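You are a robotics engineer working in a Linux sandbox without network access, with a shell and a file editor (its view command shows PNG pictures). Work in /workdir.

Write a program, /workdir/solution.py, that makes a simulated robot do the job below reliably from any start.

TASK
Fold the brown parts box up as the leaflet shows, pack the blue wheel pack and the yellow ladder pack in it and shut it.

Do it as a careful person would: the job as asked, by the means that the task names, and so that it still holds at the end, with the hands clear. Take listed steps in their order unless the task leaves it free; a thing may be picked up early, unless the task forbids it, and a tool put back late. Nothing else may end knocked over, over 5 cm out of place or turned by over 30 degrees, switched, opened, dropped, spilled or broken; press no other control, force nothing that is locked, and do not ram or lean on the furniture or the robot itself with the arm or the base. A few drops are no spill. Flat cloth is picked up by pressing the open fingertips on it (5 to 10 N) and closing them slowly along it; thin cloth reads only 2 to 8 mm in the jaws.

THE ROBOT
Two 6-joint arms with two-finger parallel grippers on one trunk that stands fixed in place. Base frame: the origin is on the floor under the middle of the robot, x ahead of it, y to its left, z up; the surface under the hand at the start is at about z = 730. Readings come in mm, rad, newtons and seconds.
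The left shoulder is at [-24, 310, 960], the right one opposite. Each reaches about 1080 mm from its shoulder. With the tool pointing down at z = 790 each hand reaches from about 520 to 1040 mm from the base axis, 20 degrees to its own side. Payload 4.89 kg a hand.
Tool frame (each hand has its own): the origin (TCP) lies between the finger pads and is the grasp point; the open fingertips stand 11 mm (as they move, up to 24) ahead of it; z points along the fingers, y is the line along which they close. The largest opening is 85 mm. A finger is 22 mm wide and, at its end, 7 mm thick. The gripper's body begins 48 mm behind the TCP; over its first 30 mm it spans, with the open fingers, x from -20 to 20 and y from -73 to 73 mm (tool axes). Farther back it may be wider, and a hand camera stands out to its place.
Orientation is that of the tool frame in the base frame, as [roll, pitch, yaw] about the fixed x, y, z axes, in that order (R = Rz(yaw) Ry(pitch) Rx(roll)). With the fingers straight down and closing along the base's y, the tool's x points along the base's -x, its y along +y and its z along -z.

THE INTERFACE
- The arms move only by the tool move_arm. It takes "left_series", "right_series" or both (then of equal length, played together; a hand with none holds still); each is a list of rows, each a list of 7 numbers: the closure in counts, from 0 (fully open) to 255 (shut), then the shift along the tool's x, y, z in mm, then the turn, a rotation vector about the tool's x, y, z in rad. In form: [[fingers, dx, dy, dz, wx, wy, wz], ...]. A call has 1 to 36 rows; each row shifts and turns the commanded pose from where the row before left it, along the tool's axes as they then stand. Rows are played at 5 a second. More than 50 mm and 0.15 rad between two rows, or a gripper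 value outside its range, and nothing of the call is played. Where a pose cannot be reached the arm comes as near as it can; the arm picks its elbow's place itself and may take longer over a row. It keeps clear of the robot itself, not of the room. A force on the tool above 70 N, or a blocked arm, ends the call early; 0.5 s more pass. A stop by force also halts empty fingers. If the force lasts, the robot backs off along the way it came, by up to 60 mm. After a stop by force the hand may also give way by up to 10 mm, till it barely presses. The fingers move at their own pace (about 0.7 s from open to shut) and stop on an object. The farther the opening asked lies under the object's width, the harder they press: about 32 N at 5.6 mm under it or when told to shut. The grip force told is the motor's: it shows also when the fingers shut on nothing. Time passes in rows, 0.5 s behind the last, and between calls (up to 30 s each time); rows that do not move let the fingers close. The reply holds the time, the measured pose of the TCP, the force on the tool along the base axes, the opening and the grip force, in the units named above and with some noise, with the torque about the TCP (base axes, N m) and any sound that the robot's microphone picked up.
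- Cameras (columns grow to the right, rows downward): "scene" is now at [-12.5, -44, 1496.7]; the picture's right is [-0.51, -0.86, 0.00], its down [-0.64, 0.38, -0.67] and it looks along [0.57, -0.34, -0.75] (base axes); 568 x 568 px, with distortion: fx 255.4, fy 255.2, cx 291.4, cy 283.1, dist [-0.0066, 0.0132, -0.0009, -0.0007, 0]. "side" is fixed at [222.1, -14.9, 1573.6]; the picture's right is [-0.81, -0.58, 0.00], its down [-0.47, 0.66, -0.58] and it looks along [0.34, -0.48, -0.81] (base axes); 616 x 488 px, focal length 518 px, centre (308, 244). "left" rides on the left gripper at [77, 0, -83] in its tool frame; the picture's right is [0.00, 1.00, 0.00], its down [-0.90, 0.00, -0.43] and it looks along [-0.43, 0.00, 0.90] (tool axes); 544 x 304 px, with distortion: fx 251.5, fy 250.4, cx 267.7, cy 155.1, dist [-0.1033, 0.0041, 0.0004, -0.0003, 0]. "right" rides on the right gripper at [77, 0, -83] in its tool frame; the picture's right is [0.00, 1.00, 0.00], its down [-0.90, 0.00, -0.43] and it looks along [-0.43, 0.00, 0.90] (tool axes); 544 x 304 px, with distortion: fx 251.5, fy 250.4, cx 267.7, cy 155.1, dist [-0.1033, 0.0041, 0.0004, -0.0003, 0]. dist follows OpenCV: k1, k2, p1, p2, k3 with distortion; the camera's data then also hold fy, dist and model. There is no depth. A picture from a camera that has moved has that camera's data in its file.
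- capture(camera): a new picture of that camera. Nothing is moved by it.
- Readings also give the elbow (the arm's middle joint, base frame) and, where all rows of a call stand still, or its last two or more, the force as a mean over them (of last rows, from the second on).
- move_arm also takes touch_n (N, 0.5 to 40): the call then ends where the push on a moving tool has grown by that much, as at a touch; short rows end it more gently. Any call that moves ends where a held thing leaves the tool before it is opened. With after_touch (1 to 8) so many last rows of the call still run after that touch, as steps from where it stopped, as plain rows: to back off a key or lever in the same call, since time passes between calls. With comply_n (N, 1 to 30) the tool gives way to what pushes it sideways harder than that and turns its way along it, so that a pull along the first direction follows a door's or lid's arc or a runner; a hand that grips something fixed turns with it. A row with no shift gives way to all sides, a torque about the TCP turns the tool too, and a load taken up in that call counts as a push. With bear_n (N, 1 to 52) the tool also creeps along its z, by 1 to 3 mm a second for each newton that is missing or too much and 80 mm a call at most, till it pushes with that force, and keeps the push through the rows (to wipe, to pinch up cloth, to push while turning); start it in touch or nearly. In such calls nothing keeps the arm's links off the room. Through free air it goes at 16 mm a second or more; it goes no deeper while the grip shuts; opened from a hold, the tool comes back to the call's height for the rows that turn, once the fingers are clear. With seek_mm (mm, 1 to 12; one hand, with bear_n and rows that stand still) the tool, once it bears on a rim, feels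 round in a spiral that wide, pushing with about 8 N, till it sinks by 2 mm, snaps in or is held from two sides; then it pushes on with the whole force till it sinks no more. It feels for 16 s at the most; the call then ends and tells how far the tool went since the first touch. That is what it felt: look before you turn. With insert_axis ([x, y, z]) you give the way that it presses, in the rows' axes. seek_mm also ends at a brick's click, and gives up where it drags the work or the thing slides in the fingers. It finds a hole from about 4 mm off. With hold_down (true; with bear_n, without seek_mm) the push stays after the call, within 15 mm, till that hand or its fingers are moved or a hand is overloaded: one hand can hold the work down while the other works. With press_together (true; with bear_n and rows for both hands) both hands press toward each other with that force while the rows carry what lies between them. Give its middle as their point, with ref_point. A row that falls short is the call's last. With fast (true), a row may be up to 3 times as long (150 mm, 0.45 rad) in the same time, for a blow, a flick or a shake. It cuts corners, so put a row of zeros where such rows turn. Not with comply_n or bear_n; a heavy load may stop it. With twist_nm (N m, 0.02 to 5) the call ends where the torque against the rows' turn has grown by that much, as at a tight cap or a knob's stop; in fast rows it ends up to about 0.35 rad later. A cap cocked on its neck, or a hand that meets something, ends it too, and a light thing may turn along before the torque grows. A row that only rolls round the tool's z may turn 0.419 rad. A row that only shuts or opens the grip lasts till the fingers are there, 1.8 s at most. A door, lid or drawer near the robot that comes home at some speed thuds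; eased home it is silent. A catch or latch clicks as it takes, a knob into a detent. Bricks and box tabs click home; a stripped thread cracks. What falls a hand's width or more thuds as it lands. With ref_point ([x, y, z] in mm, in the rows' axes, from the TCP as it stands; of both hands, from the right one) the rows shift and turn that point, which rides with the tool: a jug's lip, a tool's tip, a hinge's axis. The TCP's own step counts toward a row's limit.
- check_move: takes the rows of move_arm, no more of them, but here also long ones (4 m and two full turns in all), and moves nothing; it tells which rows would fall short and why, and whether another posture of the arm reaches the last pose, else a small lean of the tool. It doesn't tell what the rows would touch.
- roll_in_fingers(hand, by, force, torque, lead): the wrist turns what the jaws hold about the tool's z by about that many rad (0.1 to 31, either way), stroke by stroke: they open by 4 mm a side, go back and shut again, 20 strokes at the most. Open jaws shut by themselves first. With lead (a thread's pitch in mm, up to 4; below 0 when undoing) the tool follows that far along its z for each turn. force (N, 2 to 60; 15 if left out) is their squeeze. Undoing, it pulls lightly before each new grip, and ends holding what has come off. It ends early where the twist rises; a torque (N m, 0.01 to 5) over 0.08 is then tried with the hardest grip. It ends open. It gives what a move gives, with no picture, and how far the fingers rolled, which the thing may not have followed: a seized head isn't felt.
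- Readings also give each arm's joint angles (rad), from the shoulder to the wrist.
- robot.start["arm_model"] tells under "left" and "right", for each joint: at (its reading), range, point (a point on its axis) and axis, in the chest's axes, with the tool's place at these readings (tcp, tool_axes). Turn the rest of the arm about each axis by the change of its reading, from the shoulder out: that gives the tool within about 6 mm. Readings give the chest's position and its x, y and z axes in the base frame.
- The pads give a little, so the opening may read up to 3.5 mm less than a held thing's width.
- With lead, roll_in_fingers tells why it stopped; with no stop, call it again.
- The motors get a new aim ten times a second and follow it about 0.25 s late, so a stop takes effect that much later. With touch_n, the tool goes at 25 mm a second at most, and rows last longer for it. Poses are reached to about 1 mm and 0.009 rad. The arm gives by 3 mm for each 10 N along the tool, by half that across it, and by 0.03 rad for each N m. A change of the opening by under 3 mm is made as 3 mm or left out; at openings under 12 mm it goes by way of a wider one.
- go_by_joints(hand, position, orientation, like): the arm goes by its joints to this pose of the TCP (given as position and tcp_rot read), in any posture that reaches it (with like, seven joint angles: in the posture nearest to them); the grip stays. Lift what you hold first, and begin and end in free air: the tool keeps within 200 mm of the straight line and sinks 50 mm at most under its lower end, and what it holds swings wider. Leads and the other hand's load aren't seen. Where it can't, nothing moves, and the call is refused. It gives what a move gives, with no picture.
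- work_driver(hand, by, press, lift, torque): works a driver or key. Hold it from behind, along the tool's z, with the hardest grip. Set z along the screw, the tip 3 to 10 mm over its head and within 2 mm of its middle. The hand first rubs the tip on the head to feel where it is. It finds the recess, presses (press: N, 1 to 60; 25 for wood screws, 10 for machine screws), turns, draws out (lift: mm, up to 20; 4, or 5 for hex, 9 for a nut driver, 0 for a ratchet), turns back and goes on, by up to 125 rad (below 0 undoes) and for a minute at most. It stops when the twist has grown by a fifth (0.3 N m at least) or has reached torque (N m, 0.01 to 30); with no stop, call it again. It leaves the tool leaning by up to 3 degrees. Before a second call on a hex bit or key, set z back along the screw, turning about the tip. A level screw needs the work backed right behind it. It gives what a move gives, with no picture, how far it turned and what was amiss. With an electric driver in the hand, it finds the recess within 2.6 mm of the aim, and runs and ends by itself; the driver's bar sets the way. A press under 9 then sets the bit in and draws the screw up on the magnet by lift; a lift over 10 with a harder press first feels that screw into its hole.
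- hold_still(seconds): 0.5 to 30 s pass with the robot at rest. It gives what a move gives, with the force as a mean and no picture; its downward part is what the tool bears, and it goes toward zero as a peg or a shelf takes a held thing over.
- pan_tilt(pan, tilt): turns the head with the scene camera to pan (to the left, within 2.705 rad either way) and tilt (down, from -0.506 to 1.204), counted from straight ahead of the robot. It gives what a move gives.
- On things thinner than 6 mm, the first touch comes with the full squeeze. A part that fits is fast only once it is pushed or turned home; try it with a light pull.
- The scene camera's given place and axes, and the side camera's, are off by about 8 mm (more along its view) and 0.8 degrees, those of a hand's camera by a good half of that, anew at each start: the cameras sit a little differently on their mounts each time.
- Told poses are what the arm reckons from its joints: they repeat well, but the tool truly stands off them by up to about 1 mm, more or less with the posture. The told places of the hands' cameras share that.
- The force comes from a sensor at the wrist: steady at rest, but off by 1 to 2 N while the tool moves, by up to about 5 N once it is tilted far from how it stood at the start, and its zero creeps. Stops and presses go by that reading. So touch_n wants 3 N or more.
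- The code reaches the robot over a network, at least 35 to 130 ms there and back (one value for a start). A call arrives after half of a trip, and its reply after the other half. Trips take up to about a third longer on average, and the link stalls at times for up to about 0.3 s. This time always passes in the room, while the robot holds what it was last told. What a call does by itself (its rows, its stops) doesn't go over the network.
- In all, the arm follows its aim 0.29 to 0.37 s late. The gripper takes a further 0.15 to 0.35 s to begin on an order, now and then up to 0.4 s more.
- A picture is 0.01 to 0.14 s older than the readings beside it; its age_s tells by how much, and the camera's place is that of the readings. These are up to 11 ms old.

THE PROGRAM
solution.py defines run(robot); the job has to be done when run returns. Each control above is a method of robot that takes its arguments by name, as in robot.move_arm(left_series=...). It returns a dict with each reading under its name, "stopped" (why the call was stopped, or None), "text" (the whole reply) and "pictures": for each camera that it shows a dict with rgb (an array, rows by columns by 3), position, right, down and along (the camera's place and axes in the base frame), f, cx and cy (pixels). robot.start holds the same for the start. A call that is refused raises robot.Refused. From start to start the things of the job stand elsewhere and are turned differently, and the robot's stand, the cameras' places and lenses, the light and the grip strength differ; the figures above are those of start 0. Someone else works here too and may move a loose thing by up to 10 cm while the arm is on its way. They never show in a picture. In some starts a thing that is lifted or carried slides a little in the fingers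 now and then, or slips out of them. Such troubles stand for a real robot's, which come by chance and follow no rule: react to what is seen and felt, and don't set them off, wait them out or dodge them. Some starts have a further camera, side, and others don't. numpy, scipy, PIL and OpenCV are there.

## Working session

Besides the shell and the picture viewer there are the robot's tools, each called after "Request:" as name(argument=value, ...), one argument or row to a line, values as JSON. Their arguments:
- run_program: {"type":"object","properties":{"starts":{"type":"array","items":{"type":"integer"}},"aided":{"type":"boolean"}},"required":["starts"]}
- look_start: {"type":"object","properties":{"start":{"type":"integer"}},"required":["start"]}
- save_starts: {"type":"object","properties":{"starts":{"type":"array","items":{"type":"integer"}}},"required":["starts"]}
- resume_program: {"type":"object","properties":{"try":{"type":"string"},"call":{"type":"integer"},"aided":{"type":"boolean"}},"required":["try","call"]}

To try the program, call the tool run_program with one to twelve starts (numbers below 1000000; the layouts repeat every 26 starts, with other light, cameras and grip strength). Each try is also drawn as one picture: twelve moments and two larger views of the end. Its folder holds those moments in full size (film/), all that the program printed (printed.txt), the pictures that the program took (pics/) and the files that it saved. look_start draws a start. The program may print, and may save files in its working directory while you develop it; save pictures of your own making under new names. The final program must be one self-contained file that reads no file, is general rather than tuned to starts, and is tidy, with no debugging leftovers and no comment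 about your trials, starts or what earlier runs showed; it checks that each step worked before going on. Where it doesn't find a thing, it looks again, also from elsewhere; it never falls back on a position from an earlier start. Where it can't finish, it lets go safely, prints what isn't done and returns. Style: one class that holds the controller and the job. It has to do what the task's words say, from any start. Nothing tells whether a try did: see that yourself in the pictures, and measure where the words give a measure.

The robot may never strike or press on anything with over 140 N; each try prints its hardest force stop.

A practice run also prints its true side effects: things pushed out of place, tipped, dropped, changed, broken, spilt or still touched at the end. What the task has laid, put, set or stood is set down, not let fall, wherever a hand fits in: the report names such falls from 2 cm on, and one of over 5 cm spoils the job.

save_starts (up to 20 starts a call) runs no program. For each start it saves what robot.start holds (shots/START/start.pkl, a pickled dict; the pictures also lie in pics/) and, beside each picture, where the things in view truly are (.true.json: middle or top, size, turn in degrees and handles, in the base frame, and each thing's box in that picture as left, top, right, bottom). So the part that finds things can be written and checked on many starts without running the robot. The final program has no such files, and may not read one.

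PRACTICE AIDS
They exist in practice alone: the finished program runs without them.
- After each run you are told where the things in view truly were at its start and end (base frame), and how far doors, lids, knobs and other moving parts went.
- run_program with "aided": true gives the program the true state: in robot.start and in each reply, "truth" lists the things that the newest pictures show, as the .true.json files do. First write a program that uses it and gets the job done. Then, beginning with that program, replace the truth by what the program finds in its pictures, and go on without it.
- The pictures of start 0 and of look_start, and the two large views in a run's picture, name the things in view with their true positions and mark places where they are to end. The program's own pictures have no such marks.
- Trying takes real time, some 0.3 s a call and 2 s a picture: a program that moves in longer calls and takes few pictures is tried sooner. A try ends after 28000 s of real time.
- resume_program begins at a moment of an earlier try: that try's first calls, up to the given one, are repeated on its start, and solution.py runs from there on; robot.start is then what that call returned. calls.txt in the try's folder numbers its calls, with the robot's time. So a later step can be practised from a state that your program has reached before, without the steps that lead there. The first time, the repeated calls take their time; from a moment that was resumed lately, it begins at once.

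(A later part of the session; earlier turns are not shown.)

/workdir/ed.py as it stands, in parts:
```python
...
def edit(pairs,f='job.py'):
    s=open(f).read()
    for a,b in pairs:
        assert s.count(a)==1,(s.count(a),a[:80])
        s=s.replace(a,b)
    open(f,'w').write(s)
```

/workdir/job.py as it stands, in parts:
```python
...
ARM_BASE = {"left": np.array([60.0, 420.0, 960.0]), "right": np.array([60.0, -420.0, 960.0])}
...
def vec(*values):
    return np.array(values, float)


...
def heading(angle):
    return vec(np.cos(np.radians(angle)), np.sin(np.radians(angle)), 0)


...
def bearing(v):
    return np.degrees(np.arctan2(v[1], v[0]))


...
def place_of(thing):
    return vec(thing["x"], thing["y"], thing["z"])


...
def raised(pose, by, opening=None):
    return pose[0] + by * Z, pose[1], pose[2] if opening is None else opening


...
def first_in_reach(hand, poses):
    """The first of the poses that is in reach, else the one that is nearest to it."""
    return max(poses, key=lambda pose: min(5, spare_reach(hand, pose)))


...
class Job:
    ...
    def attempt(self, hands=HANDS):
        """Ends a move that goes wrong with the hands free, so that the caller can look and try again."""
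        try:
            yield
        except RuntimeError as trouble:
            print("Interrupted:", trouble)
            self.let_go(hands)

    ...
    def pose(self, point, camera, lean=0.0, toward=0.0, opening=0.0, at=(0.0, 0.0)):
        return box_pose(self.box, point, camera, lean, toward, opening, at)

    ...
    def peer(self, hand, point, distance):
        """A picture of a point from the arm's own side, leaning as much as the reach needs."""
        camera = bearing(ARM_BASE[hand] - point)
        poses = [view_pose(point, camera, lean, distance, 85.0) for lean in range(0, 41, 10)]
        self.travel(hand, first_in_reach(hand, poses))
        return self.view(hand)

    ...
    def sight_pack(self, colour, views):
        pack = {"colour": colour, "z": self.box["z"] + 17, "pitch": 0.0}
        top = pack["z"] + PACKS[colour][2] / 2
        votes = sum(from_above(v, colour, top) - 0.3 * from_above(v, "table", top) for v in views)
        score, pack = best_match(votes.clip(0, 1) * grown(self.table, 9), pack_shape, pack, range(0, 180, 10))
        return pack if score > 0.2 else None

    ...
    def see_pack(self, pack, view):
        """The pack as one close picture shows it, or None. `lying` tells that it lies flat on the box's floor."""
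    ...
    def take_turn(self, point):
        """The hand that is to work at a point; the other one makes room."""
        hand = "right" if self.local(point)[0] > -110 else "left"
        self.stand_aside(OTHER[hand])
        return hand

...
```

```bash
cd /workdir && cat devrun.py crowd.py ed.py summ.py; cat solution.py | head -20; ls
```

```text
import pickle,glob,sys,time,numpy as np
import job as J
from job import *
np.set_printoptions(precision=1,suppress=True,linewidth=200)
SHORT={'left side':'LS','right side':'RS','left front ear':'LFE','right front ear':'RFE','left back ear':'LBE','right back ear':'RBE','front wall':'FW','wall top':'WT','inner wall':'IW','back wall':'BW','lid':'LID','lid flap':'FL','left lid wing':'LW','right lid wing':'RW'}
MINE={k.replace('lid flap','flap').replace(' lid wing',' wing'):v for k,v in SHORT.items()}
KNOWN={'stopped','text','t','chest position','chest axes','head pan, tilt','truth','pictures'}
NAMES={'blue':'blue wheel pack','yellow':'yellow ladder pack'}
class Counted:
    def __init__(s,robot): s.r=robot; s.n=0; s.start=robot.start; s.Refused=robot.Refused; s.truth={}; s.last=robot.start; s.take(robot.start); s.verbose=0; s.pics=[]
    def take(s,r):
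        for t in r.get('truth',[]):
            o=s.truth.get(t['name'])
            if o and 'size' in t and 'centre' in t and s.n and getattr(s,'watch',True):
                d=np.linalg.norm(np.subtract(t['centre'],o['centre']))
                near=min(np.linalg.norm(np.subtract(r[h+'_position'],t['centre'])) for h in HANDS); f=sys._getframe(2); w=[]
                while f and len(w)<4: w.append(f.f_code.co_name); f=f.f_back
                if d>15 and (near>190 or ('travel' in w and 'put_in' not in w) or ('put_in' in w and near>60)): print(f"  MOVED {t['name']} {d:.0f} call {s.n} t{r['t']:.0f} near {near:.0f}",*w[1:])
            s.truth[t['name']]={**t,'_n':s.n}
    def __getattr__(s,k):
        if k=='watch': raise AttributeError
        f=getattr(s.r,k)
        def g(**kw):
            s.n+=1; r0=f(**kw); r=s.last={**s.last,**r0} if k=='capture' else r0; s.take(r)
            if k=='capture': s.pics.append((s.n,kw['camera'],r['pictures'][kw['camera']],dict(s.truth)))
            odd=[f'{k}: {v}'[:120] for k,v in r.items() if k not in KNOWN and not k.endswith(('_position','_tcp_rot','_force','_moment','_width','_joint angles','_elbow','z of','mean force','pressing with')) and not k.startswith(('stopped','stops so'))]
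            if k!='capture' and ((r['stopped'] and 'was asked' not in r['stopped']) or odd):
                f_=sys._getframe(2); w=[]
                while f_ and len(w)<2 and 'job' in f_.f_code.co_filename: w.append(f'{f_.f_code.co_name}:{f_.f_lineno}'); f_=f_.f_back
                print('  !',s.n,f"t{r['t']:.0f}",*w,(r['stopped'] or '')[:90],odd or '')
            if s.verbose and k=='move_arm': s.verbose(kw)
            return r0
        return g
class Dev(Job):
    def __init__(s,robot): super().__init__(Counted(robot))
    def ang(s): return {SHORT[n[16:]]:t['now'] for n,t in s.robot.truth.items() if 'now' in t}
    def boxerr(s):
        b=s.robot.truth.get('brown parts box')
        if not b: return ''
        c=box_shape(s.box)[0].mean(0); e=rot(Z,-s.box['yaw'])@(c-b['centre'])
        return f"err({e[0]:.1f},{e[1]:.1f},{e[2]:.1f},{wrap(s.box['yaw']-b['yaw']):.1f})"+(f" tilt{b['tilt']}" if b['tilt'] else '')
    def log(s,*a): print(s.robot.n,f"t{s.robot.last['t']:.0f}",*a)
    def look(s,expected=None,hands=HANDS):
        try: super().look(expected,hands)
        finally:
            A=s.ang(); s.log('look',s.boxerr(),f"seen {s.box.get('seen')} clash {s.box.get('clash',0):.3f}",*[f"{MINE.get(k,k)}={s.box[k]:.0f}/{A.get(MINE.get(k),np.nan):.0f}" for k in expected or {}])
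    def measure(s,views,*g):
        r=super().measure(views,*g); b=s.box if r else fit(box_shape,s.box,views,BOX_STEPS)
        if not r or sys._getframe(1).f_code.co_name!='look': s.log('measure',r,s.boxerr(),f"seen {b['seen']} clash {b['clash']:.3f}")
        return r
    def see_blank(s,hand):
        super().see_blank(hand); s.log('blank',hand[0],f"{s.box['x']:.0f} {s.box['y']:.0f} {s.box['yaw']:.0f}",s.boxerr(),f"seen {s.box['seen']} clash {s.box['clash']:.3f}")
    def survey(s):
        super().survey(); s.log('work place',*[round(s.work_place[k]) for k in('x','y','yaw')])
    def calibrate(s):
        super().calibrate(); s.log('calib',s.boxerr(),s.mounts['left'],s.mounts['right'])
    def see_pack(s,pack,view):
        p=fit(pack_shape,pack,[view],PACK_STEPS); r=super().see_pack(pack,view); t=s.robot.truth.get(NAMES[pack['colour']])
        s.log('pack',pack['colour'],'ok' if r else 'NO',f"seen {p['seen']} clash {p['clash']:.2f} pitch {p['pitch']:.0f}",t and f"err{place_of(p)-t['centre']} {wrap(2*(p['yaw']-t['yaw']))/2:.1f} tilt{t['tilt']} at{s.local(np.array(t['centre'])).round()}")
        return r
    def packat(s,c):
        t=s.robot.truth[NAMES[c]]; return f"{c[0]}{s.local(np.array(t['centre'])).round().astype(int)} y{wrap(2*(t['yaw']-s.box['yaw']))/2:.0f} t{t['tilt']}"
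    def tipat(s,h):
        p,r=s.measured(h); return s.local(p+r[:,2]*tip_depth(s.state[h+'_width']))
    def say(s,kw,only=None):
        r=s.robot.last; old,s.state=s.state,r; A=s.ang(); f=sys._getframe(4)
        s.log(f'{f.f_code.co_name}:{f.f_lineno}',*[f"{h[0]}:{s.tipat(h)} F{rot(Z,-s.box['yaw'])@r[h+'_force']} w{r[h+'_width']:.0f}" for h in HANDS if h+'_series' in kw],
              *[f'{k}={A[k]:.0f}' for k in (only or '').split() if k in A],*[s.packat(c) for c in NAMES if c in (only or '')],s.boxerr()); s.state=old
    def save(s,name):
        d={k:v for k,v in s.__dict__.items() if k not in('robot','state')}; d['_n']=s.robot.n; d['_truth']=s.robot.truth
        pickle.dump(d,open(name+'.pkl','wb'))
    def load(s,run,name):
        d=pickle.load(open(glob.glob(f'/workdir/runs/{run}*/{name}.pkl')[0],'rb')); s.robot.n=d.pop('_n'); s.robot.truth={**d.pop('_truth'),**s.robot.truth}; s.__dict__.update(d)
    def go(s,first=0,last=99,verbose={}):
        try:
            for i,(name,step) in enumerate(s.steps()):
                if first<=i<=last:
                    s.robot.verbose=(lambda kw,i=i:s.say(kw,verbose[i])) if i in verbose else 0
                    step(); s.save(f'cp{i}'); s.log(f'== {i}',name)
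        except RuntimeError as e: print('STOPPED',e)
        finally:
            print(*[f'{k}={v:.0f}' for k,v in s.ang().items()])
            pickle.dump(s.robot.pics,open('pics.pkl','wb'))
def quiet():
    sys.stdout=open('log.txt','w',buffering=1)
def start(**k):
    def f(robot): quiet(); Dev(robot).go(**k)
    return f
def resume(run,after,**k):
    def f(robot):
        quiet(); j=Dev(robot); j.load(run,f'cp{after}'); j.go(first=after+1,**k)
    return f
from devrun import *
def true(s,c):
    t=s.robot.truth[NAMES[c]]; return {'colour':c,**dict(zip('xyz',t['centre'])),'yaw':t['yaw'],'pitch':0.0}
def rel(s,c,o):
    a,b=true(s,c),true(s,o); d=rot(Z,-b['yaw'])@(place_of(a)-place_of(b))
    return f"along {d[0]:.0f} gap {abs(d[1])-40:.0f} turn {wrap(2*(a['yaw']-b['yaw']))/2:.0f} z {a['z']:.0f} {b['z']:.0f}"
def shove(s,hand,c,o,gap,at=0):
    a,b=true(s,c),true(s,o); v=heading(a['yaw']+90); v=v*np.sign(v@(place_of(b)-place_of(a))); by=v@(place_of(b)-place_of(a))-40-gap
    home=bearing(ARM_BASE[hand]-place_of(a)); cam=min((a['yaw'],a['yaw']+180),key=lambda y:abs(wrap(y-home)))
    spot=place_of(a)-(PACKS[c][1]/2+7+6)*v+at*heading(a['yaw'])
    p=first_in_reach(hand,[tip_pose(spot,tool_axes(cam,l,home)) for l in range(0,36,5)])
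    s.travel(hand,p,over=60); s.play({hand:s.shifted(hand,(by+6)*v)},step=3,rest=2); s.play({hand:[s.shifted(hand,-5*v),s.shifted(hand,40*Z)]},step=5)
def arrange(s,c,o,along,gap,turn):
    s.find_pack(c); a,b=true(s,c),true(s,o); hand='right'
    if s.grasp_pose(hand,a) and s.pick_up(hand,a,12):
        v=heading(b['yaw']+90); v=v*np.sign(v@(place_of(a)-place_of(b))); goal=place_of(b)+along*heading(b['yaw'])+(40+22)*v
        r=rot(Z,wrap(2*(b['yaw']+turn-a['yaw']))/2); p,ax,op=s.aim[hand]; m=place_of(a)
        s.play({hand:(goal+r@(p-m)+(m-goal)[2]*Z,r@ax,op)},step=6); s.set_down(hand,24); s.packs[c]=None
    s.peer(hand,place_of(b),250); shove(s,hand,c,o,gap); s.peer(hand,place_of(b),250); s.packs={k:true(s,k) for k in PACKS}
def test(run,cases,c,o,finish=True):
    def f(robot):
        s=Dev(robot); s.load(run,'cp14'); s.log=lambda *a:0; s.robot.watch=False
        pu=s.pick_up
        def spy(hand,a,slack,along=0.0):
            r=pu(hand,a,slack,along); print('  pick',a['colour'],along,r,round(s.state[hand+'_width'])); return r
        pn=s.pull_nearer
        def spy2(hand,a): print('  pull',a['colour']); pn(hand,a)
        for i,case in enumerate(cases):
            s.pick_up=pu; arrange(s,c,o,*case); s.pick_up=spy; s.pull_nearer=spy2; print(case,'set:',rel(s,c,o))
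            if finish and i==len(cases)-1: break
            for _ in range(4):
                pack,view=s.find_pack(c); other=s.pack_in_the_way('right',pack,view); print('  now',rel(s,c,o),'crowded' if other else 'free')
                if not other: break
                s.part_packs('right',pack,other)
        if finish: s.pack_both(); print(s.packat('blue'),s.packat('yellow'))
    return f
import sys
def edit(pairs,f='job.py'):
    s=open(f).read()
    for a,b in pairs:
        assert s.count(a)==1,(s.count(a),a[:80])
        s=s.replace(a,b)
    open(f,'w').write(s)
import sys,glob,re
# summ.py RUN : digest of log.txt (only what is unusual)
for d in sorted(glob.glob(f'/workdir/runs/{sys.argv[1]}*')):
    try: L=open(d+'/log.txt').read().splitlines()
    except FileNotFoundError: print(d,'no log'); continue
    print('##',d.split('/')[-1]); out=[]; worst=[0,0,0]; blanks=0; seen=set()
    for l in L:
        m=re.search(r'err\(([-\d.]+),([-\d.]+),([-\d.]+),([-\d.]+)\)',l)
        if ' look ' in l or ' calib ' in l or ' measure True' in l:
            e=[abs(float(m.group(i))) for i in (1,2,4)]; worst=[max(a,b) for a,b in zip(worst,e)]
            c=re.search(r'clash ([\d.]+)',l)
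            if max(e)>3.5 or (c and float(c.group(1))>.03): print('  ',l[:150])
            if ' calib ' in l: out.append('cal'+m.group(0)[3:])
            out+=[a for a in l.split() if re.match(r'(FW|BW|LID)=',a) and '=-' not in a]
        elif ' blank ' in l: blanks+=1
        elif '==' in l: out.append(f'{l.split()[3]}:{l.split()[0]}')
        elif ' pack ' in l and ' ok ' in l:
            p=re.search(r'pitch (-?\d+) err\[\s*([-\d.]+)\s+([-\d.]+)\s+([-\d.]+)\s*\]',l); out.append(l.split()[3][0]+(f'({p.group(1)},{float(p.group(4)):.0f})' if p and (abs(int(p.group(1)))>6 or abs(float(p.group(4)))>8) else ''))
            if p and max(abs(float(p.group(2))),abs(float(p.group(3))))>5.5: print('  ',l[:150])
        elif 'click' in l or 'work place' in l: out.append('click' if 'click' in l else l.split(' ',4)[4])
        elif 'drag' in l and 'held thing' in l: pass
        elif re.match(r'[A-Z]+=',l): out.append('END '+' '.join(a for a in l.split() if re.match('(FW|BW|LID|FL)=',a)))
        else:
            k=re.sub(r'[\d.]+','',l)[:60]
            if k not in seen or 'MOVED' in l: print('  ',l[:190])
            seen.add(k)
    print('  blanks',blanks,'worst',worst,*out)
import sys; sys.path.insert(0,'/workdir')
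from crowd import *
run=test('067_start74',[(0,2,0),(20,4,8)],'yellow','blue')
__pycache__
clear.py
core.py
crop.py
crowd.py
dev.py
devrun.py
dry.py
e1.py
e2.py
e3.py
ed.py
geo.py
harness.py
job.py
job_old.py
job_v1.py
job_v2.py
job_v3.py
job_v4.py
job_v5.py
job_v6.py
job_v7.py
lay.py
lib.py
m.png
m2.png
margins.py
mont.py
pics
runs
see.py
shots
solution.py
start0
steps.py
summ.py
t.py
t_body.py
t_far.py
t_front.py
t_gap.py
t_glare.py
t_hyp.py
t_hyp2.py
t_meas.py
t_nb.py
t_pack.py
t_room.py
t_same.py
t_show.py
t_survey.py
```

```bash
cd /workdir && python3 - <<'EOF'
from ed import edit
edit([
('''def reachable(hand, pose):
''','''def drawn_in(hand, pose):
    """The pose, moved toward the arm's base as far as the reach needs."""
    home = heading(bearing(ARM_BASE[hand] - pose[0]))
    return first_in_reach(hand, [(pose[0] + back * home, *pose[1:]) for back in range(0, 41, 5)])


def reachable(hand, pose):
'''),
('''        a, b = (vec(*pose[0][:2], max(pose[0][2], top + 24)) for pose in (start, goal))
        home = heading(bearing(ARM_BASE[hand] - b))
        b = first_in_reach(hand, [(b + back * home, *goal[1:]) for back in range(0, 41, 5)])[0]
''','''        a, b = (drawn_in(hand, raised(pose, max(0, top + 24 - pose[0][2])))[0] for pose in (start, goal))
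'''),
('''            for _ in range(3):
                view = self.peer(self.take_turn(spot), spot, distance)
                pack = self.sight_pack(colour, [view])
                if not pack:
                    break
                close = np.linalg.norm((place_of(pack) - spot)[:2]) < 50 and distance <= 300
                if close and (seen := self.see_pack(pack, view)):
                    self.packs[colour] = seen
                    return seen, view
                spot, distance = place_of(pack), 230 if distance == 300 else 300
''','''            with self.attempt():
                for _ in range(3):
                    view = self.peer(self.take_turn(spot), spot, distance)
                    pack = self.sight_pack(colour, [view])
                    if not pack:
                        break
                    close = np.linalg.norm((place_of(pack) - spot)[:2]) < 50 and distance <= 300
                    if close and (seen := self.see_pack(pack, view)):
                        self.packs[colour] = seen
                        return seen, view
                    spot, distance = place_of(pack), 230 if distance == 300 else 300
'''),
])
EOF
cat t_same.py; ls runs | tail -20
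```

```text
import pickle,numpy as np,job as N,job_old as O
from scipy.spatial.transform import Rotation
class R:
    Refused=Exception
    def __init__(s,st): s.start=st; s.rows=[]
    def move_arm(s,**k):
        s.rows+=[r for h in('left','right') for r in k.get(h+'_series',[])]
        st=dict(s.j.state); st['stopped']=None
        for h in('left','right'):
            p,r=s.j.aim[h][:2]
            for row in k.get(h+'_series',[]): p=p+r@row[1:4]; r=r@Rotation.from_rotvec(row[4:]).as_matrix()
            st[h+'_position']=p; st[h+'_tcp_rot']=Rotation.from_matrix(r).as_euler('xyz'); st[h+'_width']=3
        return st
def go(M,n):
    class S(M.Job):
        def see_blank(s,h): s.box=M.fit(M.box_shape,s.box,[M.read_picture(s.state['pictures'][c]) for c in M.HANDS],M.BOX_STEPS)
        def view(s,c): return M.read_picture(s.state['pictures'][c])
        def until(s,d,a,e,*k): a(); s.box.update(e)
        def look(s,e=None,**k): s.box.update(e or {})
        def touch(s,h,sh,*a): s.play({h:s.shifted(h,0.4*sh)}); return True
    r=R(pickle.load(open(f'shots/{n}/start.pkl','rb'))); j=r.j=S(r); j.survey()
    sp=j.turning_place(j.world((0,40,0)),M.place_of(j.work_place)); j.box.update(j.work_place)
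    for i,(name,f) in enumerate(j.steps()):
        if 3<=i and i!=15: f()
    j.peer('right',M.vec(1000,-150,747),250); j.pull_nearer('right',{'colour':'blue','x':1068,'y':-160,'z':747,'yaw':-98,'pitch':0})
    return np.array(r.rows),sp,j.from_things
for n in(0,9,22):
    a,b=go(N,n),go(O,n); print(n,a[0].shape,[float(abs(x-y).max()) for x,y in zip(a,b)])
067_start53
067_start54
067_start55
067_start74
067_start75
067_start95
068_start108
068_start109
068_start110
068_start111
068_start112
068_start113
069_start111
069_start114
069_start116
069_start44
070_start114
071_start111
072_start54
073_start74
```

Request:
resume_program(
  try="067_start74",
  call=255,
  aided=true,
)

```text
start 74: the program ran to its end; ended at 955 s after 182 calls; force stops 0; side effects: none; picture: runs/074_start74/film.png
truly, at the start (base frame, mm): brown parts box middle [778.0, 45.0, 731.0], turned 7.0 degrees; blue wheel pack middle [1011.0, -258.0, 747.0], turned -156.0 degrees; brown parts box inside top [778.0, 46.0, 733.0], turned 7.0 degrees; yellow ladder pack middle [974.0, -176.0, 747.0], turned -156.0 degrees; brown parts box left back ear middle [667.0, 115.0, 731.0], turned to 0.0 degrees (shut 90.0, open 0.0); brown parts box left lid wing middle [667.0, 197.0, 731.0], turned to 0.0 degrees (shut 90.0, open 0.0); brown parts box left side middle [676.0, 33.0, 731.0], turned to 0.0 degrees (shut 90.0, open 0.0); brown parts box lid middle [760.0, 205.0, 731.0], turned to -0.0 degrees (shut 90.0, open 0.0); brown parts box back wall middle [769.0, 127.0, 731.0], turned to -0.0 degrees (shut 90.0, open 0.0); brown parts box left front ear middle [686.0, -52.0, 731.0], turned to -0.0 degrees (shut 90.0, open 0.0); brown parts box lid flap middle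 [751.0, 278.0, 731.0], turned to 0.0 degrees (shut 90.0, open 0.0); brown parts box front wall middle [788.0, -38.0, 731.0], turned to -0.0 degrees (shut 90.0, open 0.0); brown parts box right lid wing middle [851.0, 218.0, 731.0], turned to 0.0 degrees (shut 90.0, open 0.0); brown parts box wall top middle [791.0, -63.0, 731.0], turned to -0.0 degrees (shut 90.0, open 0.0); brown parts box right back ear middle [871.0, 139.0, 731.0], turned to 0.0 degrees (shut 90.0, open 0.0); brown parts box inner wall middle [794.0, -87.0, 731.0], turned to 0.0 degrees (shut 90.0, open 0.0)
truly, at the end (base frame, mm): brown parts box middle [603.0, 122.0, 731.0], turned -88.0 degrees; blue wheel pack middle [621.0, 124.0, 741.0], turned -88.0 degrees; brown parts box inside top [604.0, 122.0, 733.0], turned -88.0 degrees; yellow ladder pack middle [574.0, 121.0, 741.0], turned -90.0 degrees; brown parts box wall top middle [544.0, 121.0, 775.0], turned to 81.1 degrees (shut 90.0, open 0.0); brown parts box lid middle [745.0, 127.0, 789.0], turned to -0.4 degrees (shut 90.0, open 0.0); brown parts box left back ear middle [661.0, 181.0, 753.0], turned to 85.2 degrees (shut 90.0, open 0.0); brown parts box left lid wing middle [736.0, 203.0, 804.0], turned to 91.0 degrees (shut 90.0, open 0.0); brown parts box right back ear middle [665.0, 67.0, 753.0], turned to 85.3 degrees (shut 90.0, open 0.0); brown parts box back wall middle [682.0, 125.0, 744.0], turned to 35.6 degrees (shut 90.0, open 0.0); brown parts box right lid wing middle [741.0, 50.0, 804.0], turned to 90.4 degrees (shut 90.0, open 0.0); brown parts box left side middle [600.0, 204.0, 753.0], turned to 90.0 degrees (shut 90.0, open 0.0); brown parts box inner wall middle [548.0, 121.0, 754.0], turned to 97.8 degrees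 (shut 90.0, open 0.0); brown parts box lid flap middle [793.0, 129.0, 839.0], turned to 48.2 degrees (shut 90.0, open 0.0); brown parts box front wall middle [541.0, 120.0, 753.0], turned to 89.4 degrees (shut 90.0, open 0.0); brown parts box right side middle [605.0, 41.0, 753.0], turned to 90.1 degrees (shut 90.0, open 0.0)
truly, parts that move: brown parts box left back ear turns from 90 (shut) to 0 (open) degrees: 0 at the start, 0 to 85.2 on the way, 85.2 at the end; brown parts box left lid wing turns from 90 (shut) to 0 (open) degrees: 0 at the start, 0 to 91 on the way, 91 at the end; brown parts box left side turns from 90 (shut) to 0 (open) degrees: 0 at the start, 0 to 90 on the way, 90 at the end; brown parts box lid turns from 90 (shut) to 0 (open) degrees: -0 at the start, -0.4 to -0 on the way, -0.4 at the end; brown parts box back wall turns from 90 (shut) to 0 (open) degrees: -0 at the start, -0 to 35.6 on the way, 35.6 at the end; brown parts box left front ear turns from 90 (shut) to 0 (open) degrees: -0 at the start, -0 to -0 on the way, -0 at the end; brown parts box lid flap turns from 90 (shut) to 0 (open) degrees: 0 at the start, 0 to 48.2 on the way, 48.2 at the end; brown parts box front wall turns from 90 (shut) to 0 (open) degrees: -0 at the start, -0 to 89.4 on the way, 89.4 at the end
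(0, 2, 0) set: along -7 gap 1 turn 0 z 747 747
  now along -7 gap 1 turn 0 z 747 747 crowded
  pick yellow 60 True 34
  now along -8 gap 26 turn 0 z 747 747 free
(20, 4, 8) set: along 15 gap -1 turn 0 z 747 747
  pick yellow -54 True 33
  pick yellow 0.0 True 33
  pick blue 0.0 True 45
b[-2 21 11] y-0 t0 y[ -1 -26  11] y-2 t0
```

```bash
cd /workdir && cp job.py job_v8.py && cp job.py solution.py && python3 -m pyflakes solution.py 2>/dev/null; awk 'length>120' solution.py | wc -l
```

```text
0
```

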